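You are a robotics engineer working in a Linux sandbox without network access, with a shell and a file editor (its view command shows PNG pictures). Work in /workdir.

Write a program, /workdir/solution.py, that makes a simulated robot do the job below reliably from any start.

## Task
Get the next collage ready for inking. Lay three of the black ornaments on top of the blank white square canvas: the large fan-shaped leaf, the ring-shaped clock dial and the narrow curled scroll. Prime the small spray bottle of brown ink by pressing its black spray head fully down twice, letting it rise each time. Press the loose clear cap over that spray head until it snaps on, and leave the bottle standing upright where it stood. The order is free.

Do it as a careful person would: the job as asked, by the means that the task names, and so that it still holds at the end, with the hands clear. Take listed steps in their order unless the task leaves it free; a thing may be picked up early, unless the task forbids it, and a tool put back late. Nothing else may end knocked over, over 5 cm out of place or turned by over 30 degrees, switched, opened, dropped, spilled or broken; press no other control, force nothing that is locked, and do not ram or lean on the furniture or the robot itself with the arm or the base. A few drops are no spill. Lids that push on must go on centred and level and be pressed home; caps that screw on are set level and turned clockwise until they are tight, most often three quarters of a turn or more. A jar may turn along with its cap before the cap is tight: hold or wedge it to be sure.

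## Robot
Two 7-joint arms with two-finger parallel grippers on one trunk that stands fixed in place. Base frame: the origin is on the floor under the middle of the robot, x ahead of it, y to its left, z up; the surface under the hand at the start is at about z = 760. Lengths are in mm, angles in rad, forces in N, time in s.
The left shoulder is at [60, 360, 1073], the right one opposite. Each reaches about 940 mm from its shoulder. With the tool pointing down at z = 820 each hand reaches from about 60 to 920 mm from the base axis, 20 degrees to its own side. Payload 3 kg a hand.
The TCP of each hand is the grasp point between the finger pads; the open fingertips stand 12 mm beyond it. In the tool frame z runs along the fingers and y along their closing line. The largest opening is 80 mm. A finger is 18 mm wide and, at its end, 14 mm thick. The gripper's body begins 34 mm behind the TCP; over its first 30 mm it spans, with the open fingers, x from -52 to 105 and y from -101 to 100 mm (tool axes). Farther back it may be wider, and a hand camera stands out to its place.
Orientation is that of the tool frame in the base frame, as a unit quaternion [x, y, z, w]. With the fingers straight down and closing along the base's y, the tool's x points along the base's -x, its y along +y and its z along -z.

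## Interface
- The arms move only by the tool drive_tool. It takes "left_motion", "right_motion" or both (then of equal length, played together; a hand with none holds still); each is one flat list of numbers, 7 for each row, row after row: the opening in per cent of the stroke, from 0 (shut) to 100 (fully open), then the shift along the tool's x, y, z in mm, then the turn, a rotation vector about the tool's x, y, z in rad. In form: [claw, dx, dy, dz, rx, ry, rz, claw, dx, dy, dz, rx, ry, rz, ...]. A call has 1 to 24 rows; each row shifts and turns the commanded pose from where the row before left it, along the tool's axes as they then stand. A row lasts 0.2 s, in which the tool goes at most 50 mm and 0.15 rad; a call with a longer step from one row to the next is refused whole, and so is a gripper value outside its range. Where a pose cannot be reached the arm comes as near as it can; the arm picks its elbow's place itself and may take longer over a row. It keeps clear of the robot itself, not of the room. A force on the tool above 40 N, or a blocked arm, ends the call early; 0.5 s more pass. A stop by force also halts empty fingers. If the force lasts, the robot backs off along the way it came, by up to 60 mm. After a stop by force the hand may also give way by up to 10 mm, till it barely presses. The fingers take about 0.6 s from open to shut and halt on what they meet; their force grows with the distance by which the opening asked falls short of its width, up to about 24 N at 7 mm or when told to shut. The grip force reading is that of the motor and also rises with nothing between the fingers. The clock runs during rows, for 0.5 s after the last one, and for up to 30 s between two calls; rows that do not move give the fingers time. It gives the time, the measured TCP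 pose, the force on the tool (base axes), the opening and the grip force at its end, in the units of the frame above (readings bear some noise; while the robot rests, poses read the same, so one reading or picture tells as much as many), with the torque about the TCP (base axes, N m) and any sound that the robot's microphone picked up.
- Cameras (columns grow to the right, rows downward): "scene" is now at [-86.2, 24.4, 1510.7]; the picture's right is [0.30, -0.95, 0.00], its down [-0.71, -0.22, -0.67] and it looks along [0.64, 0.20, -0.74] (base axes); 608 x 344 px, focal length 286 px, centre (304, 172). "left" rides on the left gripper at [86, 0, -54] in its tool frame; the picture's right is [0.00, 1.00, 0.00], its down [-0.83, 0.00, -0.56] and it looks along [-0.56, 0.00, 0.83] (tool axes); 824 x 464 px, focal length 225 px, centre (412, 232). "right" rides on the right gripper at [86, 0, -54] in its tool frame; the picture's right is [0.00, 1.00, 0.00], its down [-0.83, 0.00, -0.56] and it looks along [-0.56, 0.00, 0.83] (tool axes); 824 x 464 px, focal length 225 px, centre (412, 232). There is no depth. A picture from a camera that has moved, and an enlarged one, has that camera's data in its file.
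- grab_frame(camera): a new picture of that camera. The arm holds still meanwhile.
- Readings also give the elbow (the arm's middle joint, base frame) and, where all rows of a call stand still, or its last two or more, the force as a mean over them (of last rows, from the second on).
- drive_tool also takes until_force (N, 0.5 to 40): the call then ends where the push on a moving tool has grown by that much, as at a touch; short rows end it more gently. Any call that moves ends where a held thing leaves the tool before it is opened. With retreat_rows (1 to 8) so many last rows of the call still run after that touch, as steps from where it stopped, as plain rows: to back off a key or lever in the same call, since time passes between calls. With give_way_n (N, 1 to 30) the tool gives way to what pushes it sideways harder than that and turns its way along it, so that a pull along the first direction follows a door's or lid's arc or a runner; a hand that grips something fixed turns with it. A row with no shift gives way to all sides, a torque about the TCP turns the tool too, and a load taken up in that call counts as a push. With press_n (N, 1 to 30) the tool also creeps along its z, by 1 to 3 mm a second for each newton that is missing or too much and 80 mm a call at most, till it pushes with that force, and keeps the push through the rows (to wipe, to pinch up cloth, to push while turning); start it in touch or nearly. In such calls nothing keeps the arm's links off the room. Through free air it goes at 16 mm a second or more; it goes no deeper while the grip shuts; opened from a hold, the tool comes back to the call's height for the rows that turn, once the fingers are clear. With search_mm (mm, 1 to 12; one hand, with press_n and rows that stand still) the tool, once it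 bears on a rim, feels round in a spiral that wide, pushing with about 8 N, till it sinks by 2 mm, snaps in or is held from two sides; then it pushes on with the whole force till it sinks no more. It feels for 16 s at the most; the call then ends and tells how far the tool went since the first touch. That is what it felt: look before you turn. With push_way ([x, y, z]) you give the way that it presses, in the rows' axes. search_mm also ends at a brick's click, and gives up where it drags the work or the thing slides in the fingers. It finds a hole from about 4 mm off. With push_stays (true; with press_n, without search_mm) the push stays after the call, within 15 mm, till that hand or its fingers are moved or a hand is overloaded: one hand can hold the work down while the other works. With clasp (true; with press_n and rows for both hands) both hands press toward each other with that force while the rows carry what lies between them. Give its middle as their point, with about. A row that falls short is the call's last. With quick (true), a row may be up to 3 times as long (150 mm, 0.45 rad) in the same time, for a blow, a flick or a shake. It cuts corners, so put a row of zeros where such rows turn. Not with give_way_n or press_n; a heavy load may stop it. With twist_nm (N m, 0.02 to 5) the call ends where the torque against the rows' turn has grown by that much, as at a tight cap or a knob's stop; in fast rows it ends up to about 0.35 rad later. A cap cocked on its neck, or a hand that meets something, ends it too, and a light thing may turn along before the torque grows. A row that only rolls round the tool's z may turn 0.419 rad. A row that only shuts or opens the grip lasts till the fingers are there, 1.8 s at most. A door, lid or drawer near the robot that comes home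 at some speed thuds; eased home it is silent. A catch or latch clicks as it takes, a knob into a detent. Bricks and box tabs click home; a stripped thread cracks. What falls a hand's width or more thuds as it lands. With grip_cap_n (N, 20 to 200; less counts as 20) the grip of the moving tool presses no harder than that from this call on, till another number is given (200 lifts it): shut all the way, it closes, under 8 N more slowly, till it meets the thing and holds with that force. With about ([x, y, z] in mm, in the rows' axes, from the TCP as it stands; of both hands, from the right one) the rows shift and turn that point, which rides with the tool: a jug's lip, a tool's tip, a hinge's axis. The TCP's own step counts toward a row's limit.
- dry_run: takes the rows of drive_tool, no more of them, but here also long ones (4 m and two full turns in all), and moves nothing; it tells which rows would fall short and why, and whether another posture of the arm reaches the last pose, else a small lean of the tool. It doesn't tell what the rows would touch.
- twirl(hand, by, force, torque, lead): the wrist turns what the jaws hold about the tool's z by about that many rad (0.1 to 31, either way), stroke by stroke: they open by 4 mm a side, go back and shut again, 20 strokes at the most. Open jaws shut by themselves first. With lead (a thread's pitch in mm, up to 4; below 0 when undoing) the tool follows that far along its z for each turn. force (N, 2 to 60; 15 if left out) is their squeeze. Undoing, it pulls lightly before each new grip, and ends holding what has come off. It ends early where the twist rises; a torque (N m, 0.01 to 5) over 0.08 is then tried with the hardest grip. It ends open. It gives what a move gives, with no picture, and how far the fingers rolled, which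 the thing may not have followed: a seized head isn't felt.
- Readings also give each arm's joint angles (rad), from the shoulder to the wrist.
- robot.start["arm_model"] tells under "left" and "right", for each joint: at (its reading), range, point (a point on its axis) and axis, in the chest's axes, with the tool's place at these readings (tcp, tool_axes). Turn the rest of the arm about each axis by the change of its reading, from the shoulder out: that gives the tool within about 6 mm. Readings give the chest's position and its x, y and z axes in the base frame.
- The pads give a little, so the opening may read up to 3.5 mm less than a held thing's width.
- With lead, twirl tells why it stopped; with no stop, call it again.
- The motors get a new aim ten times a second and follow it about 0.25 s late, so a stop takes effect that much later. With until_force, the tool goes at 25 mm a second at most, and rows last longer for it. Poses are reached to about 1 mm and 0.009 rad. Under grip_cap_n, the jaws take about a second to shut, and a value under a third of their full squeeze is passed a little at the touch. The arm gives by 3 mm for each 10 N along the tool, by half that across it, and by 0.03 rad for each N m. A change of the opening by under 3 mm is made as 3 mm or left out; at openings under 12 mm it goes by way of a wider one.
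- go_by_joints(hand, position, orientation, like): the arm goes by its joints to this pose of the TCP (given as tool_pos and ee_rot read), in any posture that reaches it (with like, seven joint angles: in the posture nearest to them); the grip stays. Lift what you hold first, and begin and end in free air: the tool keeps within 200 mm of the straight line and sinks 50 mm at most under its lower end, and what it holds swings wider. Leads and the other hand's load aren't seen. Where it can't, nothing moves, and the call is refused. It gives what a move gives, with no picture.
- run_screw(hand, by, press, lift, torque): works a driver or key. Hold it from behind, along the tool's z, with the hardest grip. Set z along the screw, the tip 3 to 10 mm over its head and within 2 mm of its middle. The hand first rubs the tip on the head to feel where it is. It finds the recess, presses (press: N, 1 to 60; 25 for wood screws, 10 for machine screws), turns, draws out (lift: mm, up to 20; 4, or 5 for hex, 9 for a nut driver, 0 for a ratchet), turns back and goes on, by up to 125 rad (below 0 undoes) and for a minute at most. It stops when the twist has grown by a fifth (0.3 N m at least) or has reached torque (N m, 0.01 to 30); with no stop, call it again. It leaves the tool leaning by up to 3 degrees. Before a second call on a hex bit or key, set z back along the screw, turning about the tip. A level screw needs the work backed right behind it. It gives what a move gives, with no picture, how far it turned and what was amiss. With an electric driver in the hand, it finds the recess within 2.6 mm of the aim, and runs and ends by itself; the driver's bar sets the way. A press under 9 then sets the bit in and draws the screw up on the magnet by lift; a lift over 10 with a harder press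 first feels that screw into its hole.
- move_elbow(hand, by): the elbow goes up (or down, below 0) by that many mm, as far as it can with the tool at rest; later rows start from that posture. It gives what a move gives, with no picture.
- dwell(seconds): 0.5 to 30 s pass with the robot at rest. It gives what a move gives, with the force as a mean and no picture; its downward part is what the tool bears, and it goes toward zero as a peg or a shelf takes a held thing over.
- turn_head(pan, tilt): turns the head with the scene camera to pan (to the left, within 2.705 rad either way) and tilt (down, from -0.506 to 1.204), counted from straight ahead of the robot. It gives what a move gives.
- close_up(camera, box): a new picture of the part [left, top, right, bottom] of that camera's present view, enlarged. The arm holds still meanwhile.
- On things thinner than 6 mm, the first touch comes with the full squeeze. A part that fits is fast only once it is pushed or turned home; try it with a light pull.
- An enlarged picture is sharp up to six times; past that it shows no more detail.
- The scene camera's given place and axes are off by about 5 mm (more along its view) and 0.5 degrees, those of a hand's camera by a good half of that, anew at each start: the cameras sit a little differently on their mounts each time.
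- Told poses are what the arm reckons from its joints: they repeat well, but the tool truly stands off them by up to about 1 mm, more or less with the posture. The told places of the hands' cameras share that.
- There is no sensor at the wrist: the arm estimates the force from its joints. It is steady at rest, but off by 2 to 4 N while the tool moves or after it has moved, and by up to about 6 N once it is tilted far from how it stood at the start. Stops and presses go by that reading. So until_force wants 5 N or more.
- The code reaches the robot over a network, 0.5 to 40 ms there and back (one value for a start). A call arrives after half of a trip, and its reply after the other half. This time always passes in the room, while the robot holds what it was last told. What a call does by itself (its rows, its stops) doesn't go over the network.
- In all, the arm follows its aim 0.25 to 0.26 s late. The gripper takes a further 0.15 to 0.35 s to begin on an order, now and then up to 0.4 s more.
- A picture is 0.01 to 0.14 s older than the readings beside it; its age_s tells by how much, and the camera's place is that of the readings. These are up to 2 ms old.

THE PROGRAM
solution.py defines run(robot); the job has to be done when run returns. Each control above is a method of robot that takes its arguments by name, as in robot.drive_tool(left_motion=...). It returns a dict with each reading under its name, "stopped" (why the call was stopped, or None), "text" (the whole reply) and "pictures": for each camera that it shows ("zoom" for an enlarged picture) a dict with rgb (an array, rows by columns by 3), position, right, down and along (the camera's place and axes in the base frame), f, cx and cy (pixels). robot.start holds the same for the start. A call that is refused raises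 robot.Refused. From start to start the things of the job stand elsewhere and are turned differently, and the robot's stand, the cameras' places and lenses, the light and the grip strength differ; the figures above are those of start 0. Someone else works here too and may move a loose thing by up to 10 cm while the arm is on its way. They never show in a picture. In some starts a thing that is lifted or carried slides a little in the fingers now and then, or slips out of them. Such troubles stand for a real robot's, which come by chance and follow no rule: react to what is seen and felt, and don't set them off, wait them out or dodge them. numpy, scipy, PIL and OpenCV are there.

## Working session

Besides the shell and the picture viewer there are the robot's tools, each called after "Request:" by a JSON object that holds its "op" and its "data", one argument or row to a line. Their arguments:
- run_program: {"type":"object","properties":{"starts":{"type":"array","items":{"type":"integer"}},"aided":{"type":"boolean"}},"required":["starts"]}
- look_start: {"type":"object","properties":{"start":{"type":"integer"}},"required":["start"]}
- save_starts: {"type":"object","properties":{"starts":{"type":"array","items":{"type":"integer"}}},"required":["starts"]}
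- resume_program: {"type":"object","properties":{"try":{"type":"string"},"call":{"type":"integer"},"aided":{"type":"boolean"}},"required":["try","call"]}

Start 0 reads:
time_s: 0.0
left_tool_pos: [556.1, 240.4, 1064.7]
left_ee_rot: [0.0, 1.0, 0.0, 0.0]
left_ft_force: [0.0, 0.0, 0.0]
left_ft_torque: [0.0, 0.0, 0.0]
left_width: 79.9
left_gripper_force: 0.1
left_joint angles: [0.133, -0.105, 0.101, 2.208, 0.012, 1.037, 0.227]
left_elbow: [106.8, 345.0, 1396.2]
right_tool_pos: [633.9, -271.7, 1024.6]
right_ee_rot: [0.0, 1.0, 0.0, 0.0]
right_ft_force: [0.0, 0.0, 0.0]
right_ft_torque: [0.0, 0.0, 0.0]
right_width: 79.9
right_gripper_force: 0.0
right_joint angles: [0.091, 0.143, 0.065, 2.011, -0.01, 0.988, 0.161]
right_elbow: [184.9, -343.0, 1374.0]
chest position: [-0.1, -0.1, 1072.9]
chest axes: [[1.0, -0.0002, 0.0], [0.0002, 1.0, 0.0], [0.0, 0.0, 1.0]]
head pan, tilt: [0.304, 0.833]
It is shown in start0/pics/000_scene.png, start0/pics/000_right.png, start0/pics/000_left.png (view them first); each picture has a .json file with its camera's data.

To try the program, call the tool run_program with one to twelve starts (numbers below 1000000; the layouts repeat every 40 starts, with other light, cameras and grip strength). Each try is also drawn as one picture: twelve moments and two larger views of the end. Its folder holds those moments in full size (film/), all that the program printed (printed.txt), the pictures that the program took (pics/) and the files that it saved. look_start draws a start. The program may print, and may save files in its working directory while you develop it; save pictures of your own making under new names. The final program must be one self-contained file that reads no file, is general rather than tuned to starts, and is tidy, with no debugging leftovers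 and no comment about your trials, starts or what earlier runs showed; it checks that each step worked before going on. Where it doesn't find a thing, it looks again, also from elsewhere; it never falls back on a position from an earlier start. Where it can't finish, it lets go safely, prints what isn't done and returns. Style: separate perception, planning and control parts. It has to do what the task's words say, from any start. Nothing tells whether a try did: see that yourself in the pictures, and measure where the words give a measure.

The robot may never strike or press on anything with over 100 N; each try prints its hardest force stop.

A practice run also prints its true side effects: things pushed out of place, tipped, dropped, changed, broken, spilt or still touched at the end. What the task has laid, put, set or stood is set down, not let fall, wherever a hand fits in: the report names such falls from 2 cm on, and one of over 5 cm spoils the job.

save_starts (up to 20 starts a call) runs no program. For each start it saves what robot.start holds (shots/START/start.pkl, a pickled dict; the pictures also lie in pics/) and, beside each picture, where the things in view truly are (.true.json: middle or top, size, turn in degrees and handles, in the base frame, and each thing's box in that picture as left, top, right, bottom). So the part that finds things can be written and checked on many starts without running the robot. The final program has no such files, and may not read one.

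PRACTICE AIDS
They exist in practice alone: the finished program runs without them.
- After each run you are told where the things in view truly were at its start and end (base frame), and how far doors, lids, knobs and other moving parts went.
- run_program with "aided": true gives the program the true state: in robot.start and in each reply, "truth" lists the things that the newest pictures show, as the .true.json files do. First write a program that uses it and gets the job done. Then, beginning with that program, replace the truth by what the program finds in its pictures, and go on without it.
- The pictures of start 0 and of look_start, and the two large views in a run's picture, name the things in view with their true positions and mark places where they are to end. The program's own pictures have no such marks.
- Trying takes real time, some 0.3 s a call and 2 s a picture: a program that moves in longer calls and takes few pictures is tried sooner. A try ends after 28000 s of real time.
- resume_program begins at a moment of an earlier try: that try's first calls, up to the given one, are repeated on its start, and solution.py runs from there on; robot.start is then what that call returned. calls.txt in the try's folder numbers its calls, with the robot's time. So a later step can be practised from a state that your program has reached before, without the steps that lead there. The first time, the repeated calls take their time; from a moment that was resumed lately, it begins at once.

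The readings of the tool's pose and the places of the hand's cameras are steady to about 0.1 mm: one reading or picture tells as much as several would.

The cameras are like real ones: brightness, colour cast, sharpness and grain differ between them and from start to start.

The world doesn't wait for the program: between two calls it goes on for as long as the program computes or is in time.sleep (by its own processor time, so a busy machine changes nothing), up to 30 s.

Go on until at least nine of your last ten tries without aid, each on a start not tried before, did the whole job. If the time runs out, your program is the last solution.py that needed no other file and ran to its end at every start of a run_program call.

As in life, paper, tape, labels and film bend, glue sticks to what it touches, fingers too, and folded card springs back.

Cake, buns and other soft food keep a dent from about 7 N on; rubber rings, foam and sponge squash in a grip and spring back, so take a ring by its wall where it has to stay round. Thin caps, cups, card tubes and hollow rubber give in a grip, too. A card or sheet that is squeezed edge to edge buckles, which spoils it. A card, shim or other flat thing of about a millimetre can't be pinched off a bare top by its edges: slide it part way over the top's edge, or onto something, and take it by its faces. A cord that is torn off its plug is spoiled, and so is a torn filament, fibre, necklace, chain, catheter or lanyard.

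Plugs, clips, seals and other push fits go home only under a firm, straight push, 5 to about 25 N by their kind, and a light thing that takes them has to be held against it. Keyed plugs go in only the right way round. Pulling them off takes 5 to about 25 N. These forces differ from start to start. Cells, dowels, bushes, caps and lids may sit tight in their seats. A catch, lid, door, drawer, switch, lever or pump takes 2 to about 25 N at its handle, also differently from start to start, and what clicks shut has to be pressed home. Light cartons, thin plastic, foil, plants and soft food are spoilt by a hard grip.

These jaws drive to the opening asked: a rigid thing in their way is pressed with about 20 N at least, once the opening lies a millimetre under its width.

```bash
cd /workdir && ls -laR . | head -50 && cat start0/pics/*.json
```

```text
.:
total 16
drwxr-xr-x  4 agent agent 4096 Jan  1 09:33 .
drwxr-xr-x 22 root  root  4096 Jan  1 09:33 ..
drwxr-xr-x  2 agent agent 4096 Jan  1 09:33 pics
drwxr-xr-x  3 agent agent 4096 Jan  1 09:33 start0

./pics:
total 8
drwxr-xr-x 2 agent agent 4096 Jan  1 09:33 .
drwxr-xr-x 4 agent agent 4096 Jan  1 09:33 ..

./start0:
total 12
drwxr-xr-x 3 agent agent 4096 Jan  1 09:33 .
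drwxr-xr-x 4 agent agent 4096 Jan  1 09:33 ..
drwxr-xr-x 2 agent agent 4096 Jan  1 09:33 pics

./start0/pics:
total 1512
drwxr-xr-x 2 agent agent   4096 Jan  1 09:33 .
drwxr-xr-x 3 agent agent   4096 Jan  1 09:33 ..
-rw-r--r-- 1 agent agent    191 Jan  1  1970 000_left.json
-rw-r--r-- 1 agent agent 624911 Jan  1  1970 000_left.png
-rw-r--r-- 1 agent agent    190 Jan  1  1970 000_right.json
-rw-r--r-- 1 agent agent 570221 Jan  1  1970 000_right.png
-rw-r--r-- 1 agent agent    195 Jan  1  1970 000_scene.json
-rw-r--r-- 1 agent agent 323750 Jan  1  1970 000_scene.png
{"position": [469.4, 240.3, 1118.4], "right": [0.0005, 1.0, -0.0007], "down": [0.8266, -0.0, 0.5627], "along": [0.5627, -0.0009, -0.8266], "f": 225.0, "cx": 412.0, "cy": 232.0, "age_s": 0.03}{"position": [548.5, -270.5, 1078.9], "right": [0.0007, 1.0, 0.0], "down": [0.827, -0.0006, 0.5623], "along": [0.5623, -0.0003, -0.827], "f": 225.0, "cx": 412.0, "cy": 232.0, "age_s": 0.053}{"position": [-86.2, 24.4, 1510.7], "right": [0.2983, -0.9545, 0.0], "down": [-0.7057, -0.2205, -0.6734], "along": [0.6427, 0.2008, -0.7393], "f": 285.6, "cx": 304.0, "cy": 172.0, "age_s": 0.031}
```

View /workdir/start0/pics/000_scene.png

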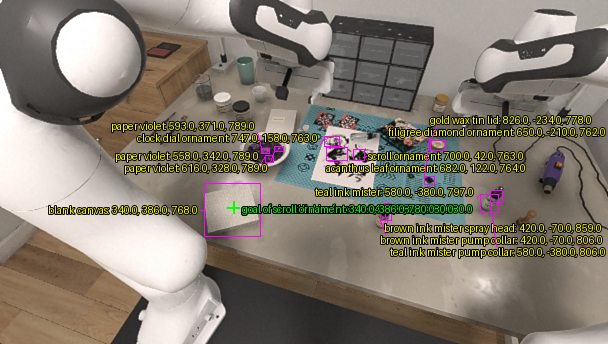

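View /workdir/start0/pics/000_right.png

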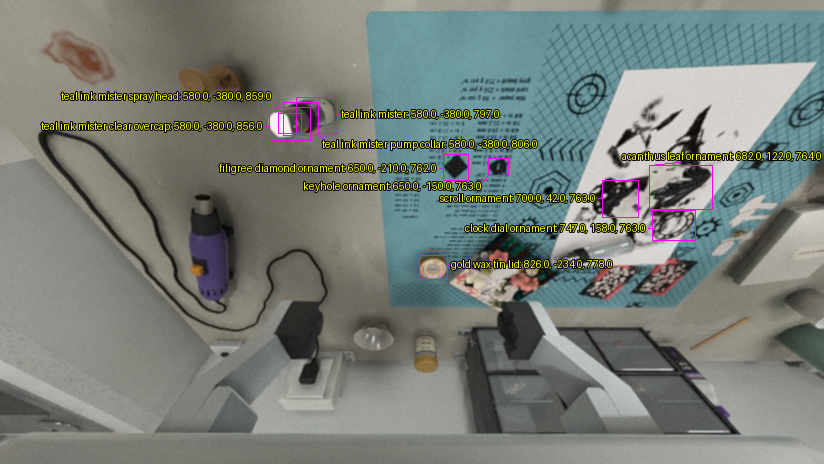

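View /workdir/start0/pics/000_left.png

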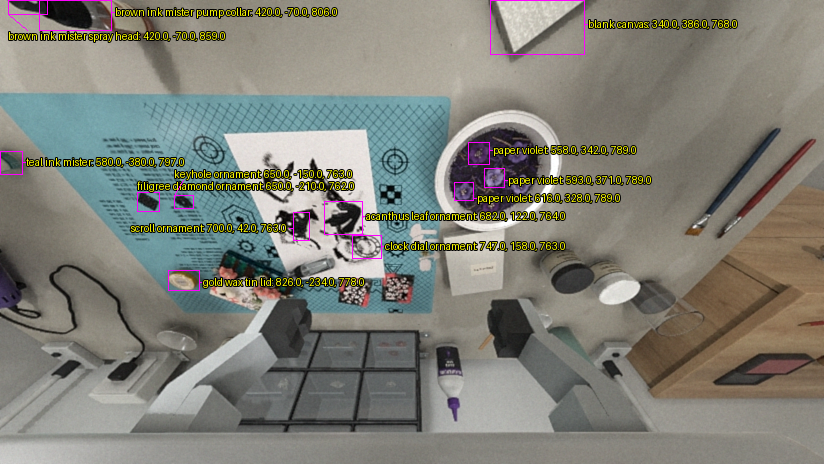

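Request:
{"op": "save_starts", "data": {
  "starts": [0,1,2,3,4,5,6,7,8,9,10,11,12,13,14,15,16,17,18,19]
}}

```text
shots/0: start.pkl, pics/000_scene.true.json, pics/000_right.true.json, pics/000_left.true.json
shots/1: start.pkl, pics/000_scene.true.json, pics/000_right.true.json, pics/000_left.true.json
shots/2: start.pkl, pics/000_scene.true.json, pics/000_right.true.json, pics/000_left.true.json
shots/3: start.pkl, pics/000_scene.true.json, pics/000_right.true.json, pics/000_left.true.json
shots/4: start.pkl, pics/000_scene.true.json, pics/000_right.true.json, pics/000_left.true.json
shots/5: start.pkl, pics/000_scene.true.json, pics/000_right.true.json, pics/000_left.true.json
shots/6: start.pkl, pics/000_scene.true.json, pics/000_right.true.json, pics/000_left.true.json
shots/7: start.pkl, pics/000_scene.true.json, pics/000_right.true.json, pics/000_left.true.json
shots/8: start.pkl, pics/000_scene.true.json, pics/000_right.true.json, pics/000_left.true.json
shots/9: start.pkl, pics/000_scene.true.json, pics/000_right.true.json, pics/000_left.true.json
shots/10: start.pkl, pics/000_scene.true.json, pics/000_right.true.json, pics/000_left.true.json
shots/11: start.pkl, pics/000_scene.true.json, pics/000_right.true.json, pics/000_left.true.json
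shots/12: start.pkl, pics/000_scene.true.json, pics/000_right.true.json, pics/000_left.true.json
shots/13: start.pkl, pics/000_scene.true.json, pics/000_right.true.json, pics/000_left.true.json
shots/14: start.pkl, pics/000_scene.true.json, pics/000_right.true.json, pics/000_left.true.json
shots/15: start.pkl, pics/000_scene.true.json, pics/000_right.true.json, pics/000_left.true.json
shots/16: start.pkl, pics/000_scene.true.json, pics/000_right.true.json, pics/000_left.true.json
shots/17: start.pkl, pics/000_scene.true.json, pics/000_right.true.json, pics/000_left.true.json
shots/18: start.pkl, pics/000_scene.true.json, pics/000_right.true.json, pics/000_left.true.json
shots/19: start.pkl, pics/000_scene.true.json, pics/000_right.true.json, pics/000_left.true.json
```

Request:
{"op": "look_start", "data": {
  "start": 1
}}

```text
time_s: 0.0
left_tool_pos: [592.3, 302.0, 1018.6]
left_ee_rot: [0.0, 1.0, 0.0, 0.0]
left_ft_force: [0.0, 0.0, 0.0]
left_ft_torque: [0.0, 0.0, 0.0]
left_width: 80.0
left_gripper_force: 0.1
left_joint angles: [0.094, 0.021, 0.014, 2.185, 0.0, 0.934, 0.108]
left_elbow: [149.0, 349.9, 1386.9]
right_tool_pos: [593.9, -220.9, 1075.7]
right_ee_rot: [0.0, 1.0, 0.0, 0.0]
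right_ft_force: [0.0, 0.0, 0.0]
right_ft_torque: [0.0, 0.0, 0.0]
right_width: 80.0
right_gripper_force: 0.1
right_joint angles: [0.178, 0.009, 0.077, 2.046, 0.0, 1.087, 0.257]
right_elbow: [143.2, -339.1, 1388.1]
chest position: [-0.1, 0.0, 1073.1]
chest axes: [[1.0, -0.0002, 0.0], [0.0002, 1.0, 0.0], [0.0, 0.0, 1.0]]
head pan, tilt: [0.401, 0.935]
pictures: runs/002_start1/pics/000_scene.png, runs/002_start1/pics/000_right.png, runs/002_start1/pics/000_left.png
```

```bash
cd /workdir && ls shots/0 shots/0/pics runs/* && for c in scene right left; do echo $c; cat shots/0/pics/000_$c.true.json; echo; done
```

```text
runs/002_start1:
pics

shots/0:
pics
start.pkl

shots/0/pics:
000_left.json
000_left.png
000_left.true.json
000_right.json
000_right.png
000_right.true.json
000_scene.json
000_scene.png
000_scene.true.json
scene
{"time_s": 0.0, "things": [{"name": "acanthus leaf ornament", "centre": [682.0, 122.0, 764.0], "size": [71.0, 69.0, 5.0], "yaw": -90.0, "tilt": 0, "foot_top_z": [761.0, 766.0], "box": [326, 147, 347, 160]}, {"name": "blank canvas", "centre": [340.0, 386.0, 768.0], "size": [150.0, 150.0, 17.0], "yaw": -145.0, "tilt": 0, "foot_top_z": [760.0, 777.0], "box": [204, 183, 260, 236]}, {"name": "clock dial ornament", "centre": [747.0, 158.0, 763.0], "size": [58.0, 58.0, 3.0], "yaw": -19.0, "tilt": 0, "foot_top_z": [761.0, 764.0], "box": [324, 136, 339, 146]}, {"name": "scroll ornament", "centre": [700.0, 42.0, 763.0], "size": [37.0, 60.0, 4.0], "yaw": -90.0, "tilt": 0, "foot_top_z": [761.0, 765.0], "box": [353, 149, 364, 160]}, {"name": "brown ink mister spray head", "centre": [420.0, -70.0, 859.0], "moves": "slides", "axis": [0.0, 0.0, -1.0], "now": -0.0, "shut_open": [0.0, 5.0], "box": [384, 203, 390, 210]}, {"name": "brown ink mister pump collar", "centre":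 [420.0, -70.0, 806.0], "size": [27.0, 27.0, 83.0], "yaw": -90.0, "tilt": 0, "foot_top_z": [765.0, 848.0], "box": [380, 206, 391, 220]}, {"name": "teal ink mister spray head", "centre": [580.0, -380.0, 859.0], "moves": "slides", "axis": [0.0, 0.0, -1.0], "now": -0.0, "shut_open": [0.0, 5.0]}, {"name": "teal ink mister clear overcap", "centre": [580.0, -380.0, 856.0], "size": [26.0, 24.0, 31.0], "yaw": -90.0, "tilt": 0, "foot_top_z": [841.0, 872.0]}, {"name": "teal ink mister pump collar", "centre": [580.0, -380.0, 806.0], "size": [27.0, 27.0, 83.0], "yaw": -90.0, "tilt": 0, "foot_top_z": [765.0, 848.0], "box": [490, 190, 502, 202]}, {"name": "teal ink mister", "centre": [580.0, -380.0, 797.0], "size": [30.0, 30.0, 74.0], "yaw": -90.0, "tilt": 0, "foot_top_z": [760.0, 834.0], "box": [480, 194, 498, 212]}, {"name": "filigree diamond ornament", "centre": [650.0, -210.0, 762.0], "size": [37.0, 36.0, 3.0], "yaw": -90.0, "tilt": 0, "foot_top_z": [761.0, 764.0], "box": [424, 176, 434, 184]}, {"name": "keyhole ornament", "centre": [650.0, -150.0, 763.0], "size": [27.0, 24.0, 4.0], "yaw": -90.0, "tilt": 0, "foot_top_z": [761.0, 765.0]}, {"name": "paper violet", "centre": [558.0, 342.0, 789.0], "size": [28.0, 30.0, 9.0], "yaw": -90.0, "tilt": 0, "foot_top_z": [784.0, 793.0], "box": [265, 155, 273, 162]}, {"name": "paper violet", "centre": [616.0, 328.0, 789.0], "size": [29.0, 29.0, 9.0], "yaw": -90.0, "tilt": 0, "foot_top_z": [784.0, 793.0], "box": [274, 146, 283, 151]}, {"name": "paper violet", "centre": [593.0, 371.0, 789.0], "size": [29.0, 30.0, 8.0], "yaw": -90.0, "tilt": 0, "foot_top_z": [784.0, 793.0], "box": [261, 148, 269, 153]}, {"name": "gold wax tin lid", "centre": [826.0, -234.0, 778.0], "size": [53.0, 53.0, 10.0], "yaw": -90.0, "tilt": 0, "foot_top_z": [773.0, 782.0],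 "box": [430, 140, 445, 150]}]}
right
{"time_s": 0.0, "things": [{"name": "acanthus leaf ornament", "centre": [682.0, 122.0, 764.0], "size": [71.0, 69.0, 5.0], "yaw": -90.0, "tilt": 0, "foot_top_z": [761.0, 766.0], "box": [649, 165, 712, 209]}, {"name": "blank canvas", "centre": [340.0, 386.0, 768.0], "size": [150.0, 150.0, 17.0], "yaw": -145.0, "tilt": 0, "foot_top_z": [760.0, 777.0]}, {"name": "clock dial ornament", "centre": [747.0, 158.0, 763.0], "size": [58.0, 58.0, 3.0], "yaw": -19.0, "tilt": 0, "foot_top_z": [761.0, 764.0], "box": [652, 210, 695, 240]}, {"name": "scroll ornament", "centre": [700.0, 42.0, 763.0], "size": [37.0, 60.0, 4.0], "yaw": -90.0, "tilt": 0, "foot_top_z": [761.0, 765.0], "box": [602, 180, 638, 217]}, {"name": "brown ink mister spray head", "centre": [420.0, -70.0, 859.0], "moves": "slides", "axis": [0.0, 0.0, -1.0], "now": -0.0, "shut_open": [0.0, 5.0]}, {"name": "brown ink mister pump collar", "centre": [420.0, -70.0, 806.0], "size": [27.0, 27.0, 83.0], "yaw": -90.0, "tilt": 0, "foot_top_z": [765.0, 848.0]}, {"name": "teal ink mister spray head", "centre": [580.0, -380.0, 859.0], "moves": "slides", "axis": [0.0, 0.0, -1.0], "now": -0.0, "shut_open": [0.0, 5.0], "box": [278, 113, 301, 133]}, {"name": "teal ink mister clear overcap", "centre": [580.0, -380.0, 856.0], "size": [26.0, 24.0, 31.0], "yaw": -90.0, "tilt": 0, "foot_top_z": [841.0, 872.0], "box": [269, 107, 310, 140]}, {"name": "teal ink mister pump collar", "centre": [580.0, -380.0, 806.0], "size": [27.0, 27.0, 83.0], "yaw": -90.0, "tilt": 0, "foot_top_z": [765.0, 848.0], "box": [283, 102, 318, 135]}, {"name": "teal ink mister", "centre": [580.0, -380.0, 797.0], "size": [30.0, 30.0, 74.0], "yaw": -90.0, "tilt": 0, "foot_top_z": [760.0, 834.0], "box": [296, 97, 337, 133]}, {"name": "filigree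 diamond ornament", "centre": [650.0, -210.0, 762.0], "size": [37.0, 36.0, 3.0], "yaw": -90.0, "tilt": 0, "foot_top_z": [761.0, 764.0], "box": [443, 154, 468, 180]}, {"name": "keyhole ornament", "centre": [650.0, -150.0, 763.0], "size": [27.0, 24.0, 4.0], "yaw": -90.0, "tilt": 0, "foot_top_z": [761.0, 765.0], "box": [488, 158, 508, 175]}, {"name": "paper violet", "centre": [558.0, 342.0, 789.0], "size": [28.0, 30.0, 9.0], "yaw": -90.0, "tilt": 0, "foot_top_z": [784.0, 793.0]}, {"name": "paper violet", "centre": [616.0, 328.0, 789.0], "size": [29.0, 29.0, 9.0], "yaw": -90.0, "tilt": 0, "foot_top_z": [784.0, 793.0]}, {"name": "paper violet", "centre": [593.0, 371.0, 789.0], "size": [29.0, 30.0, 8.0], "yaw": -90.0, "tilt": 0, "foot_top_z": [784.0, 793.0]}, {"name": "gold wax tin lid", "centre": [826.0, -234.0, 778.0], "size": [53.0, 53.0, 10.0], "yaw": -90.0, "tilt": 0, "foot_top_z": [773.0, 782.0], "box": [419, 255, 447, 279]}]}
left
{"time_s": 0.0, "things": [{"name": "acanthus leaf ornament", "centre": [682.0, 122.0, 764.0], "size": [71.0, 69.0, 5.0], "yaw": -90.0, "tilt": 0, "foot_top_z": [761.0, 766.0], "box": [324, 201, 362, 234]}, {"name": "blank canvas", "centre": [340.0, 386.0, 768.0], "size": [150.0, 150.0, 17.0], "yaw": -145.0, "tilt": 0, "foot_top_z": [760.0, 777.0], "box": [490, 0, 584, 54]}, {"name": "clock dial ornament", "centre": [747.0, 158.0, 763.0], "size": [58.0, 58.0, 3.0], "yaw": -19.0, "tilt": 0, "foot_top_z": [761.0, 764.0], "box": [352, 235, 381, 258]}, {"name": "scroll ornament", "centre": [700.0, 42.0, 763.0], "size": [37.0, 60.0, 4.0], "yaw": -90.0, "tilt": 0, "foot_top_z": [761.0, 765.0], "box": [293, 212, 309, 240]}, {"name": "brown ink mister spray head", "centre": [420.0, -70.0, 859.0], "moves": "slides", "axis": [0.0, 0.0, -1.0], "now": -0.0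, "shut_open": [0.0, 5.0], "box": [8, 0, 47, 14]}, {"name": "brown ink mister pump collar", "centre": [420.0, -70.0, 806.0], "size": [27.0, 27.0, 83.0], "yaw": -90.0, "tilt": 0, "foot_top_z": [765.0, 848.0], "box": [39, 0, 111, 30]}, {"name": "teal ink mister spray head", "centre": [580.0, -380.0, 859.0], "moves": "slides", "axis": [0.0, 0.0, -1.0], "now": -0.0, "shut_open": [0.0, 5.0]}, {"name": "teal ink mister clear overcap", "centre": [580.0, -380.0, 856.0], "size": [26.0, 24.0, 31.0], "yaw": -90.0, "tilt": 0, "foot_top_z": [841.0, 872.0]}, {"name": "teal ink mister pump collar", "centre": [580.0, -380.0, 806.0], "size": [27.0, 27.0, 83.0], "yaw": -90.0, "tilt": 0, "foot_top_z": [765.0, 848.0]}, {"name": "teal ink mister", "centre": [580.0, -380.0, 797.0], "size": [30.0, 30.0, 74.0], "yaw": -90.0, "tilt": 0, "foot_top_z": [760.0, 834.0], "box": [0, 151, 22, 174]}, {"name": "filigree diamond ornament", "centre": [650.0, -210.0, 762.0], "size": [37.0, 36.0, 3.0], "yaw": -90.0, "tilt": 0, "foot_top_z": [761.0, 764.0], "box": [137, 192, 159, 211]}, {"name": "keyhole ornament", "centre": [650.0, -150.0, 763.0], "size": [27.0, 24.0, 4.0], "yaw": -90.0, "tilt": 0, "foot_top_z": [761.0, 765.0], "box": [174, 195, 193, 208]}, {"name": "paper violet", "centre": [558.0, 342.0, 789.0], "size": [28.0, 30.0, 9.0], "yaw": -90.0, "tilt": 0, "foot_top_z": [784.0, 793.0], "box": [468, 142, 489, 164]}, {"name": "paper violet", "centre": [616.0, 328.0, 789.0], "size": [29.0, 29.0, 9.0], "yaw": -90.0, "tilt": 0, "foot_top_z": [784.0, 793.0], "box": [454, 182, 473, 200]}, {"name": "paper violet", "centre": [593.0, 371.0, 789.0], "size": [29.0, 30.0, 8.0], "yaw": -90.0, "tilt": 0, "foot_top_z": [784.0, 793.0], "box": [484, 168, 504, 187]}, {"name": "gold wax tin lid", "centre": [826.0, -234.0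, 778.0], "size": [53.0, 53.0, 10.0], "yaw": -90.0, "tilt": 0, "foot_top_z": [773.0, 782.0], "box": [168, 270, 199, 290]}]}
```

View /workdir/runs/002_start1/pics/000_scene.png

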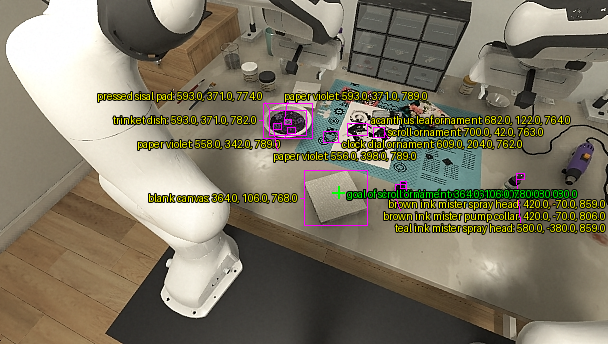

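```bash
cd /workdir && cat > tab.py <<'E'
import json,glob,collections,sys
D=collections.defaultdict(dict)
for s in range(40):
    for c in ['scene','left','right']:
        try: t=json.load(open(f'shots/{s}/pics/000_{c}.true.json'))
        except: continue
        for th in t['things']:
            if th['name'] in('paper violet',): continue
            D[th['name']][s]=(th['centre'],th.get('size'),th.get('yaw'),th.get('tilt'),th.get('foot_top_z'))
for n in D:
    print(n)
    prev=None
    for s in D[n]:
        if D[n][s]!=prev: print('   ',s,D[n][s])
        prev=D[n][s]
E
python3 tab.py; python3 -c "
import pickle
d=pickle.load(open('shots/0/start.pkl','rb'))
for k,v in d.items():
    if k=='pictures':
        for c in v: print(c,{a:(b.shape if a=='rgb' else b) for a,b in v[c].items()})
    else: print(k,v)
"; nproc; free -g; python3 -c "import cv2,scipy,numpy;print(cv2.__version__,scipy.__version__,numpy.__version__)"; pip list 2>/dev/null
```

```text
acanthus leaf ornament
    0 ([682.0, 122.0, 764.0], [71.0, 69.0, 5.0], -90.0, 0, [761.0, 766.0])
    3 ([682.0, 72.0, 764.0], [71.0, 69.0, 5.0], -90.0, 0, [761.0, 766.0])
    4 ([682.0, 122.0, 764.0], [71.0, 69.0, 5.0], -90.0, 0, [761.0, 766.0])
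    6 ([682.0, 72.0, 764.0], [71.0, 69.0, 5.0], -90.0, 0, [761.0, 766.0])
    7 ([682.0, 172.0, 764.0], [71.0, 69.0, 5.0], -90.0, 0, [761.0, 766.0])
    8 ([682.0, 122.0, 764.0], [71.0, 69.0, 5.0], -90.0, 0, [761.0, 766.0])
    9 ([782.0, 22.0, 764.0], [71.0, 69.0, 5.0], -90.0, 0, [761.0, 766.0])
    10 ([682.0, 72.0, 764.0], [71.0, 69.0, 5.0], -90.0, 0, [761.0, 766.0])
    11 ([682.0, 22.0, 764.0], [71.0, 69.0, 5.0], -90.0, 0, [761.0, 766.0])
    12 ([681.0, 172.0, 764.0], [71.0, 69.0, 5.0], -90.0, 0, [761.0, 766.0])
    13 ([682.0, 122.0, 764.0], [71.0, 69.0, 5.0], -90.0, 0, [761.0, 766.0])
    15 ([732.0, 172.0, 764.0], [71.0, 69.0, 5.0], -90.0, 0, [761.0, 766.0])
    16 ([782.0, 22.0, 764.0], [71.0, 69.0, 5.0], -90.0, 0, [761.0, 766.0])
    17 ([732.0, 122.0, 764.0], [71.0, 69.0, 5.0], -90.0, 0, [761.0, 766.0])
    18 ([682.0, 122.0, 764.0], [71.0, 69.0, 5.0], -90.0, 0, [761.0, 766.0])
    19 ([732.0, 172.0, 764.0], [71.0, 69.0, 5.0], -90.0, 0, [761.0, 766.0])
blank canvas
    0 ([340.0, 386.0, 768.0], [150.0, 150.0, 17.0], -145.0, 0, [760.0, 777.0])
    1 ([364.0, 106.0, 768.0], [150.0, 150.0, 17.0], -139.0, 0, [760.0, 777.0])
    2 ([292.0, -9.0, 768.0], [150.0, 150.0, 17.0], 163.0, 0, [760.0, 777.0])
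    3 ([402.0, 283.0, 768.0], [150.0, 150.0, 17.0], 8.0, 0, [760.0, 777.0])
    4 ([334.0, 102.0, 768.0], [150.0, 150.0, 17.0], 2.0, 0, [760.0, 777.0])
    5 ([290.0, 16.0, 768.0], [150.0, 150.0, 17.0], -112.0, 0, [760.0, 777.0])
    6 ([364.0, 192.0, 768.0], [150.0, 150.0, 17.0], -119.0, 0, [760.0, 777.0])
    7 ([395.0, 421.0, 768.0], [150.0, 150.0, 17.0], 100.0, 0, [760.0, 777.0])
    8 ([345.0, 179.0, 768.0], [150.0, 150.0, 17.0], -130.0, 0, [760.0, 777.0])
    9 ([415.0, 255.0, 768.0], [150.0, 150.0, 17.0], -1.0, 0, [760.0, 777.0])
    10 ([369.0, 258.0, 768.0], [150.0, 150.0, 17.0], -109.0, 0, [760.0, 777.0])
    11 ([295.0, 219.0, 768.0], [150.0, 150.0, 17.0], -96.0, 0, [760.0, 777.0])
    12 ([359.0, 140.0, 768.0], [150.0, 150.0, 17.0], 107.0, 0, [760.0, 777.0])
    13 ([315.0, 333.0, 768.0], [150.0, 150.0, 17.0], -130.0, 0, [760.0, 777.0])
    14 ([383.0, 309.0, 768.0], [150.0, 150.0, 17.0], -122.0, 0, [760.0, 777.0])
    15 ([344.0, 343.0, 768.0], [150.0, 150.0, 17.0], 54.0, 0, [760.0, 777.0])
    16 ([425.0, 241.0, 768.0], [150.0, 150.0, 17.0], -117.0, 0, [760.0, 777.0])
    17 ([353.0, 102.0, 768.0], [150.0, 150.0, 17.0], 34.0, 0, [760.0, 777.0])
    18 ([298.0, 172.0, 768.0], [150.0, 150.0, 17.0], 52.0, 0, [760.0, 777.0])
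    19 ([411.0, 159.0, 768.0], [150.0, 150.0, 17.0], 6.0, 0, [760.0, 777.0])
clock dial ornament
    0 ([747.0, 158.0, 763.0], [58.0, 58.0, 3.0], -19.0, 0, [761.0, 764.0])
    1 ([609.0, 204.0, 762.0], [58.0, 58.0, 3.0], 49.0, 0, [761.0, 764.0])
    2 ([606.0, 66.0, 763.0], [58.0, 58.0, 3.0], -33.0, 0, [761.0, 764.0])
    3 ([635.0, -34.0, 763.0], [58.0, 58.0, 3.0], -40.0, 0, [761.0, 764.0])
    4 ([662.0, 187.0, 763.0], [58.0, 58.0, 3.0], 10.0, 1, [761.0, 764.0])
    5 ([549.0, 58.0, 763.0], [58.0, 58.0, 3.0], -10.0, 0, [761.0, 764.0])
    6 ([547.0, -20.0, 763.0], [58.0, 58.0, 3.0], -176.0, 0, [761.0, 764.0])
    7 ([593.0, 250.0, 763.0], [58.0, 58.0, 3.0], 62.0, 0, [761.0, 764.0])
    8 ([649.0, 33.0, 763.0], [58.0, 58.0, 3.0], 61.0, 0, [761.0, 764.0])
    9 ([685.0, 96.0, 762.0], [58.0, 58.0, 3.0], -65.0, 0, [761.0, 764.0])
    10 ([612.0, 87.0, 763.0], [58.0, 58.0, 3.0], -110.0, 0, [761.0, 764.0])
    11 ([780.0, 51.0, 775.0], [58.0, 58.0, 3.0], -67.0, 23, [760.0, 790.0])
    12 ([776.0, 208.0, 768.0], [58.0, 58.0, 3.0], -37.0, 12, [759.0, 778.0])
    13 ([592.0, 175.0, 763.0], [58.0, 58.0, 3.0], -8.0, 0, [761.0, 764.0])
    14 ([748.0, 163.0, 763.0], [58.0, 58.0, 3.0], -78.0, 0, [761.0, 764.0])
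    15 ([664.0, 153.0, 763.0], [58.0, 58.0, 3.0], 39.0, 0, [761.0, 764.0])
    16 ([645.0, -148.0, 762.0], [58.0, 58.0, 3.0], -142.0, 0, [761.0, 764.0])
    17 ([612.0, 0.0, 763.0], [58.0, 58.0, 3.0], 92.0, 0, [761.0, 764.0])
    18 ([572.0, 51.0, 763.0], [58.0, 58.0, 3.0], -157.0, 0, [761.0, 764.0])
    19 ([590.0, 143.0, 763.0], [58.0, 58.0, 3.0], -124.0, 0, [761.0, 764.0])
scroll ornament
    0 ([700.0, 42.0, 763.0], [37.0, 60.0, 4.0], -90.0, 0, [761.0, 765.0])
    3 ([700.0, -8.0, 763.0], [37.0, 60.0, 4.0], -90.0, 0, [761.0, 765.0])
    4 ([700.0, 42.0, 763.0], [37.0, 60.0, 4.0], -90.0, 0, [761.0, 765.0])
    6 ([700.0, -8.0, 763.0], [37.0, 60.0, 4.0], -90.0, 0, [761.0, 765.0])
    7 ([700.0, 92.0, 763.0], [37.0, 60.0, 4.0], -90.0, 0, [761.0, 765.0])
    8 ([700.0, 42.0, 763.0], [37.0, 60.0, 4.0], -90.0, 0, [761.0, 765.0])
    9 ([800.0, -58.0, 763.0], [37.0, 60.0, 4.0], -90.0, 0, [761.0, 765.0])
    10 ([700.0, -8.0, 763.0], [37.0, 60.0, 4.0], -90.0, 0, [761.0, 765.0])
    11 ([700.0, -58.0, 763.0], [37.0, 60.0, 4.0], -90.0, 0, [761.0, 765.0])
    12 ([700.0, 92.0, 763.0], [37.0, 60.0, 4.0], -90.0, 0, [761.0, 765.0])
    13 ([700.0, 42.0, 763.0], [37.0, 60.0, 4.0], -90.0, 0, [761.0, 765.0])
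    15 ([750.0, 92.0, 763.0], [37.0, 60.0, 4.0], -90.0, 0, [761.0, 765.0])
    16 ([800.0, -58.0, 763.0], [37.0, 60.0, 4.0], -90.0, 0, [761.0, 765.0])
    17 ([750.0, 42.0, 763.0], [37.0, 60.0, 4.0], -90.0, 0, [761.0, 765.0])
    18 ([700.0, 42.0, 763.0], [37.0, 60.0, 4.0], -90.0, 0, [761.0, 765.0])
    19 ([750.0, 92.0, 763.0], [37.0, 60.0, 4.0], -90.0, 0, [761.0, 765.0])
brown ink mister spray head
    0 ([420.0, -70.0, 859.0], None, None, None, None)
    3 ([420.0, -120.0, 859.0], None, None, None, None)
    4 ([420.0, -70.0, 859.0], None, None, None, None)
    6 ([420.0, -120.0, 859.0], None, None, None, None)
    7 ([420.0, -20.0, 859.0], None, None, None, None)
    8 ([420.0, -70.0, 859.0], None, None, None, None)
    9 ([520.0, -170.0, 859.0], None, None, None, None)
    10 ([420.0, -120.0, 859.0], None, None, None, None)
    11 ([420.0, -170.0, 859.0], None, None, None, None)
    12 ([420.0, -20.0, 859.0], None, None, None, None)
    13 ([420.0, -70.0, 859.0], None, None, None, None)
    15 ([470.0, -20.0, 859.0], None, None, None, None)
    16 ([520.0, -170.0, 859.0], None, None, None, None)
    17 ([470.0, -70.0, 859.0], None, None, None, None)
    18 ([420.0, -70.0, 859.0], None, None, None, None)
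    19 ([470.0, -20.0, 859.0], None, None, None, None)
brown ink mister pump collar
    0 ([420.0, -70.0, 806.0], [27.0, 27.0, 83.0], -90.0, 0, [765.0, 848.0])
    3 ([420.0, -120.0, 806.0], [27.0, 27.0, 83.0], -90.0, 0, [765.0, 848.0])
    4 ([420.0, -70.0, 806.0], [27.0, 27.0, 83.0], -90.0, 0, [765.0, 848.0])
    6 ([420.0, -120.0, 806.0], [27.0, 27.0, 83.0], -90.0, 0, [765.0, 848.0])
    7 ([420.0, -20.0, 806.0], [27.0, 27.0, 83.0], -90.0, 0, [765.0, 848.0])
    8 ([420.0, -70.0, 806.0], [27.0, 27.0, 83.0], -90.0, 0, [765.0, 848.0])
    9 ([520.0, -170.0, 806.0], [27.0, 27.0, 83.0], -90.0, 0, [765.0, 848.0])
    10 ([420.0, -120.0, 806.0], [27.0, 27.0, 83.0], -90.0, 0, [765.0, 848.0])
    11 ([420.0, -170.0, 806.0], [27.0, 27.0, 83.0], -90.0, 0, [765.0, 848.0])
    12 ([420.0, -20.0, 806.0], [27.0, 27.0, 83.0], -90.0, 0, [765.0, 848.0])
    13 ([420.0, -70.0, 806.0], [27.0, 27.0, 83.0], -90.0, 0, [765.0, 848.0])
    15 ([470.0, -20.0, 806.0], [27.0, 27.0, 83.0], -90.0, 0, [765.0, 848.0])
    16 ([520.0, -170.0, 806.0], [27.0, 27.0, 83.0], -90.0, 0, [765.0, 848.0])
    17 ([470.0, -70.0, 806.0], [27.0, 27.0, 83.0], -90.0, 0, [765.0, 848.0])
    18 ([420.0, -70.0, 806.0], [27.0, 27.0, 83.0], -90.0, 0, [765.0, 848.0])
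    19 ([470.0, -20.0, 806.0], [27.0, 27.0, 83.0], -90.0, 0, [765.0, 848.0])
teal ink mister spray head
    0 ([580.0, -380.0, 859.0], None, None, None, None)
    6 ([580.0, -430.0, 859.0], None, None, None, None)
    7 ([580.0, -330.0, 859.0], None, None, None, None)
    8 ([580.0, -380.0, 859.0], None, None, None, None)
    9 ([680.0, -480.0, 859.0], None, None, None, None)
    10 ([580.0, -430.0, 859.0], None, None, None, None)
    11 ([580.0, -480.0, 859.0], None, None, None, None)
    12 ([580.0, -330.0, 859.0], None, None, None, None)
    13 ([580.0, -380.0, 859.0], None, None, None, None)
    15 ([630.0, -330.0, 859.0], None, None, None, None)
    16 ([680.0, -480.0, 859.0], None, None, None, None)
    17 ([630.0, -380.0, 859.0], None, None, None, None)
    18 ([580.0, -380.0, 859.0], None, None, None, None)
    19 ([630.0, -330.0, 859.0], None, None, None, None)
teal ink mister clear overcap
    0 ([580.0, -380.0, 856.0], [26.0, 24.0, 31.0], -90.0, 0, [841.0, 872.0])
    6 ([580.0, -430.0, 856.0], [26.0, 24.0, 31.0], -90.0, 0, [841.0, 872.0])
    7 ([580.0, -330.0, 856.0], [26.0, 24.0, 31.0], -90.0, 0, [841.0, 872.0])
    8 ([580.0, -380.0, 856.0], [26.0, 24.0, 31.0], -90.0, 0, [841.0, 872.0])
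    10 ([580.0, -430.0, 856.0], [26.0, 24.0, 31.0], -90.0, 0, [841.0, 872.0])
    11 ([580.0, -480.0, 856.0], [26.0, 24.0, 31.0], -90.0, 0, [841.0, 872.0])
    12 ([580.0, -330.0, 856.0], [26.0, 24.0, 31.0], -90.0, 0, [841.0, 872.0])
    13 ([580.0, -380.0, 856.0], [26.0, 24.0, 31.0], -90.0, 0, [841.0, 872.0])
    15 ([630.0, -330.0, 856.0], [26.0, 24.0, 31.0], -90.0, 0, [841.0, 872.0])
    16 ([680.0, -480.0, 856.0], [26.0, 24.0, 31.0], -90.0, 0, [841.0, 872.0])
    17 ([630.0, -380.0, 856.0], [26.0, 24.0, 31.0], -90.0, 0, [841.0, 872.0])
    18 ([580.0, -380.0, 856.0], [26.0, 24.0, 31.0], -90.0, 0, [841.0, 872.0])
    19 ([630.0, -330.0, 856.0], [26.0, 24.0, 31.0], -90.0, 0, [841.0, 872.0])
teal ink mister pump collar
    0 ([580.0, -380.0, 806.0], [27.0, 27.0, 83.0], -90.0, 0, [765.0, 848.0])
    6 ([580.0, -430.0, 806.0], [27.0, 27.0, 83.0], -90.0, 0, [765.0, 848.0])
    8 ([580.0, -380.0, 806.0], [27.0, 27.0, 83.0], -90.0, 0, [765.0, 848.0])
    10 ([580.0, -430.0, 806.0], [27.0, 27.0, 83.0], -90.0, 0, [765.0, 848.0])
    12 ([580.0, -330.0, 806.0], [27.0, 27.0, 83.0], -90.0, 0, [765.0, 848.0])
    13 ([580.0, -380.0, 806.0], [27.0, 27.0, 83.0], -90.0, 0, [765.0, 848.0])
    15 ([630.0, -330.0, 806.0], [27.0, 27.0, 83.0], -90.0, 0, [765.0, 848.0])
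    16 ([680.0, -480.0, 806.0], [27.0, 27.0, 83.0], -90.0, 0, [765.0, 848.0])
    17 ([630.0, -380.0, 806.0], [27.0, 27.0, 83.0], -90.0, 0, [765.0, 848.0])
    18 ([580.0, -380.0, 806.0], [27.0, 27.0, 83.0], -90.0, 0, [765.0, 848.0])
    19 ([630.0, -330.0, 806.0], [27.0, 27.0, 83.0], -90.0, 0, [765.0, 848.0])
teal ink mister
    0 ([580.0, -380.0, 797.0], [30.0, 30.0, 74.0], -90.0, 0, [760.0, 834.0])
    12 ([580.0, -330.0, 797.0], [30.0, 30.0, 74.0], -90.0, 0, [760.0, 834.0])
    15 ([630.0, -330.0, 797.0], [30.0, 30.0, 74.0], -90.0, 0, [760.0, 834.0])
filigree diamond ornament
    0 ([650.0, -210.0, 762.0], [37.0, 36.0, 3.0], -90.0, 0, [761.0, 764.0])
    7 ([650.0, -160.0, 762.0], [37.0, 36.0, 3.0], -90.0, 0, [761.0, 764.0])
    8 ([650.0, -210.0, 762.0], [37.0, 36.0, 3.0], -90.0, 0, [761.0, 764.0])
    12 ([650.0, -160.0, 762.0], [37.0, 36.0, 3.0], -90.0, 0, [761.0, 764.0])
    13 ([650.0, -210.0, 762.0], [37.0, 36.0, 3.0], -90.0, 0, [761.0, 764.0])
    15 ([700.0, -160.0, 762.0], [37.0, 36.0, 3.0], -90.0, 0, [761.0, 764.0])
keyhole ornament
    0 ([650.0, -150.0, 763.0], [27.0, 24.0, 4.0], -90.0, 0, [761.0, 765.0])
    7 ([650.0, -100.0, 763.0], [27.0, 24.0, 4.0], -90.0, 0, [761.0, 765.0])
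    8 ([650.0, -150.0, 763.0], [27.0, 24.0, 4.0], -90.0, 0, [761.0, 765.0])
    12 ([650.0, -100.0, 763.0], [27.0, 24.0, 4.0], -90.0, 0, [761.0, 765.0])
    13 ([650.0, -150.0, 763.0], [27.0, 24.0, 4.0], -90.0, 0, [761.0, 765.0])
    15 ([700.0, -100.0, 763.0], [27.0, 24.0, 4.0], -90.0, 0, [761.0, 765.0])
gold wax tin lid
    0 ([826.0, -234.0, 778.0], [53.0, 53.0, 10.0], -90.0, 0, [773.0, 782.0])
trinket dish
    1 ([593.0, 371.0, 782.0], [181.0, 181.0, 44.0], -90.0, 0, [760.0, 804.0])
    3 ([593.0, 321.0, 782.0], [181.0, 181.0, 44.0], -90.0, 0, [760.0, 804.0])
    5 ([593.0, 371.0, 782.0], [181.0, 181.0, 44.0], -90.0, 0, [760.0, 804.0])
    9 ([693.0, 272.0, 782.0], [181.0, 181.0, 44.0], -90.0, 0, [760.0, 804.0])
    11 ([593.0, 271.0, 782.0], [181.0, 181.0, 44.0], -90.0, 0, [760.0, 804.0])
    14 ([593.0, 371.0, 782.0], [181.0, 181.0, 44.0], -90.0, 0, [760.0, 804.0])
    16 ([693.0, 271.0, 782.0], [181.0, 181.0, 44.0], -90.0, 0, [760.0, 804.0])
    17 ([643.0, 371.0, 782.0], [181.0, 181.0, 44.0], -90.0, 0, [760.0, 804.0])
    18 ([593.0, 371.0, 782.0], [181.0, 181.0, 44.0], -90.0, 0, [760.0, 804.0])
pressed sisal pad
    1 ([593.0, 371.0, 774.0], [133.0, 133.0, 20.0], -90.0, 0, [764.0, 784.0])
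    3 ([593.0, 321.0, 774.0], [133.0, 133.0, 20.0], -90.0, 0, [764.0, 784.0])
    9 ([693.0, 272.0, 774.0], [133.0, 133.0, 20.0], -90.0, 0, [764.0, 784.0])
    11 ([593.0, 271.0, 774.0], [133.0, 133.0, 20.0], -90.0, 0, [764.0, 784.0])
    16 ([693.0, 271.0, 774.0], [133.0, 133.0, 20.0], -90.0, 0, [764.0, 784.0])
    18 ([593.0, 371.0, 774.0], [133.0, 133.0, 20.0], -90.0, 0, [764.0, 784.0])
stout mushroom cut-out
    3 ([709.0, 219.0, 761.0], [52.0, 33.0, 1.0], -90.0, 0, [761.0, 762.0])
tall mushroom cut-out
    3 ([734.0, 224.0, 761.0], [55.0, 34.0, 1.0], -90.0, 0, [761.0, 762.0])
cloud cut-out
    3 ([688.0, 282.0, 760.0], [31.0, 26.0, 1.0], -90.0, 0, [760.0, 761.0])
brown ink mister
    4 ([420.0, -70.0, 797.0], [30.0, 30.0, 74.0], -90.0, 0, [760.0, 834.0])
    6 ([420.0, -120.0, 797.0], [30.0, 30.0, 74.0], -90.0, 0, [760.0, 834.0])
    7 ([420.0, -20.0, 797.0], [30.0, 30.0, 74.0], -90.0, 0, [760.0, 834.0])
    8 ([420.0, -70.0, 797.0], [30.0, 30.0, 74.0], -90.0, 0, [760.0, 834.0])
    9 ([520.0, -170.0, 797.0], [30.0, 30.0, 74.0], -90.0, 0, [760.0, 834.0])
    12 ([420.0, -20.0, 797.0], [30.0, 30.0, 74.0], -90.0, 0, [760.0, 834.0])
    13 ([420.0, -70.0, 797.0], [30.0, 30.0, 74.0], -90.0, 0, [760.0, 834.0])
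    17 ([470.0, -70.0, 797.0], [30.0, 30.0, 74.0], -90.0, 0, [760.0, 834.0])
    19 ([470.0, -20.0, 797.0], [30.0, 30.0, 74.0], -90.0, 0, [760.0, 834.0])
brown ink mister clear overcap
    4 ([390.0, -170.0, 775.0], [26.0, 24.0, 31.0], -90.0, 0, [760.0, 791.0])
    6 ([390.0, -220.0, 775.0], [26.0, 24.0, 31.0], -90.0, 0, [760.0, 791.0])
    7 ([390.0, -120.0, 775.0], [26.0, 24.0, 31.0], -90.0, 0, [760.0, 791.0])
    8 ([390.0, -170.0, 775.0], [26.0, 24.0, 31.0], -90.0, 0, [760.0, 791.0])
    9 ([490.0, -270.0, 775.0], [26.0, 24.0, 31.0], -90.0, 0, [760.0, 791.0])
    14 ([390.0, -170.0, 775.0], [26.0, 24.0, 31.0], -90.0, 0, [760.0, 791.0])
    16 ([490.0, -270.0, 775.0], [26.0, 24.0, 31.0], -90.0, 0, [760.0, 791.0])
    17 ([440.0, -170.0, 775.0], [26.0, 24.0, 31.0], -90.0, 0, [760.0, 791.0])
    19 ([440.0, -120.0, 775.0], [26.0, 24.0, 31.0], -90.0, 0, [760.0, 791.0])
paper blossom
    12 ([800.0, -75.0, 783.0], [32.0, 34.0, 9.0], -90.0, 0, [779.0, 787.0])
stopped None
text time_s: 0.0
left_tool_pos: [556.1, 240.4, 1064.7]
left_ee_rot: [0.0, 1.0, 0.0, 0.0]
left_ft_force: [0.0, 0.0, 0.0]
left_ft_torque: [0.0, 0.0, 0.0]
left_width: 79.9
left_gripper_force: 0.1
left_joint angles: [0.133, -0.105, 0.101, 2.208, 0.012, 1.037, 0.227]
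left_elbow: [106.8, 345.0, 1396.2]
right_tool_pos: [633.9, -271.7, 1024.6]
right_ee_rot: [0.0, 1.0, 0.0, 0.0]
right_ft_force: [0.0, 0.0, 0.0]
right_ft_torque: [0.0, 0.0, 0.0]
right_width: 79.9
right_gripper_force: 0.0
right_joint angles: [0.091, 0.143, 0.065, 2.011, -0.01, 0.988, 0.161]
right_elbow: [184.9, -343.0, 1374.0]
chest position: [-0.1, -0.1, 1072.9]
chest axes: [[1.0, -0.0002, 0.0], [0.0002, 1.0, 0.0], [0.0, 0.0, 1.0]]
head pan, tilt: [0.304, 0.833]
time_s 0.0
left_tool_pos [556.1, 240.4, 1064.7]
left_ee_rot [0.0, 1.0, 0.0, 0.0]
left_ft_force [0.0, 0.0, 0.0]
left_ft_torque [0.0, 0.0, 0.0]
left_width 79.9
left_gripper_force 0.1
left_joint angles [0.133, -0.105, 0.101, 2.208, 0.012, 1.037, 0.227]
left_elbow [106.8, 345.0, 1396.2]
right_tool_pos [633.9, -271.7, 1024.6]
right_ee_rot [0.0, 1.0, 0.0, 0.0]
right_ft_force [0.0, 0.0, 0.0]
right_ft_torque [0.0, 0.0, 0.0]
right_width 79.9
right_gripper_force 0.0
right_joint angles [0.091, 0.143, 0.065, 2.011, -0.01, 0.988, 0.161]
right_elbow [184.9, -343.0, 1374.0]
chest position [-0.1, -0.1, 1072.9]
chest axes [[1.0, -0.0002, 0.0], [0.0002, 1.0, 0.0], [0.0, 0.0, 1.0]]
head pan, tilt [0.304, 0.833]
scene {'position': array([ -86.2,   24.4, 1510.7]), 'right': array([ 0.2983, -0.9545,  0.    ]), 'down': array([-0.7057, -0.2205, -0.6734]), 'along': array([ 0.6427,  0.2008, -0.7393]), 'f': 285.6, 'cx': 304.0, 'cy': 172.0, 'age_s': 0.031, 'rgb': (344, 608, 3)}
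right {'position': array([ 548.5, -270.5, 1078.9]), 'right': array([7.e-04, 1.e+00, 0.e+00]), 'down': array([ 8.270e-01, -6.000e-04,  5.623e-01]), 'along': array([ 5.623e-01, -3.000e-04, -8.270e-01]), 'f': 225.0, 'cx': 412.0, 'cy': 232.0, 'age_s': 0.053, 'rgb': (464, 824, 3)}
left {'position': array([ 469.4,  240.3, 1118.4]), 'right': array([ 5.e-04,  1.e+00, -7.e-04]), 'down': array([ 0.8266, -0.    ,  0.5627]), 'along': array([ 0.5627, -0.0009, -0.8266]), 'f': 225.0, 'cx': 412.0, 'cy': 232.0, 'age_s': 0.03, 'rgb': (464, 824, 3)}
arm_model {'left': {'at': [0.13299, -0.10402, 0.10071, 2.20749, 0.01222, 1.03725, 0.22654], 'range': [[-2.86234, 2.86234], [-1.72788, 1.72788], [-2.86234, 2.86234], [0.10472, 3.03687], [-2.86234, 2.86234], [-0.57596, 3.12414], [-3.64774, 2.07694]], 'point': [[60.0, 360.0, 0.0], [60.0, 360.0, 0.0], [27.5, 364.4, 314.3], [107.3, 345.3, 322.8], [470.1, 260.5, 198.7], [470.1, 260.5, 198.7], [555.9, 240.7, 91.7]], 'axis': [[0.0, 0.0, -1.0], [0.1327, 0.9912, 0.0], [0.103, -0.0138, -0.9946], [0.231, 0.9729, 0.0104], [-0.8391, 0.1938, 0.5083], [0.225, 0.9744, -0.0001], [-0.0004, 0.0002, 1.0]], 'slides': [False, False, False, False, False, False, False], 'tcp': [555.9, 240.6, -8.3], 'tool_axes': [[-1.0, 0.0004, -0.0004], [0.0004, 1.0, -0.0002], [0.0004, -0.0002, -1.0]]}, 'right': {'at': [0.09076, 0.14294, 0.0644, 2.01097, -0.011, 0.98786, 0.16074], 'range': [[-2.86234, 2.86234], [-1.72788, 1.72788], [-2.86234, 2.86234], [0.10472, 3.03687], [-2.86234, 2.86234], [-0.57596, 3.12414], [-3.64774, 2.07694]], 'point': [[60.0, -360.0, 0.0], [60.0, -360.0, 0.0], [104.8, -355.9, 312.8], [185.5, -343.2, 301.1], [547.0, -285.6, 158.7], [547.0, -285.6, 158.7], [633.9, -271.5, 51.7]], 'axis': [[0.0, 0.0, 1.0], [-0.0906, 0.9959, 0.0], [0.1418, 0.0129, 0.9898], [-0.1539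, 0.988, 0.0092], [0.8243, 0.1335, -0.5502], [-0.1599, 0.9871, 0.0], [0.0003, 0.0, -1.0]], 'slides': [False, False, False, False, False, False, False], 'tcp': [633.9, -271.5, -48.3], 'tool_axes': [[-1.0, 0.0001, -0.0003], [0.0001, 1.0, 0.0], [0.0003, 0.0, -1.0]]}}
2
               total        used        free      shared  buff/cache   available
Mem:               3           0           3           0           0           3
Swap:              0           0           0
4.12.0 1.16.1 2.3.5
```

```bash
cd /workdir && mkdir -p v && cat > mont.py <<'E'
import sys,cv2,numpy as np
def mont(files,cols,out,scale=1.0):
    ims=[cv2.imread(f) for f in files]
    ims=[cv2.resize(i,None,fx=scale,fy=scale,interpolation=cv2.INTER_CUBIC if scale>1 else cv2.INTER_AREA) for i in ims]
    h=max(i.shape[0] for i in ims);w=max(i.shape[1] for i in ims)
    rows=(len(ims)+cols-1)//cols
    M=np.zeros((rows*h,cols*w,3),np.uint8)
    for k,i in enumerate(ims):
        M[k//cols*h:k//cols*h+i.shape[0],k%cols*w:k%cols*w+i.shape[1]]=i
    cv2.imwrite(out,M)
if __name__=='__main__':
    mont(sys.argv[4:],int(sys.argv[2]),sys.argv[1],float(sys.argv[3]))
E
python3 mont.py v/a.png 3 1 shots/{0,2,3,4,5,7,9,11,12}/pics/000_scene.png; python3 mont.py v/b.png 2 1.1 shots/{4,11,12,16}/pics/000_left.png shots/{4,11}/pics/000_right.png
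```

```text
(no output)
```

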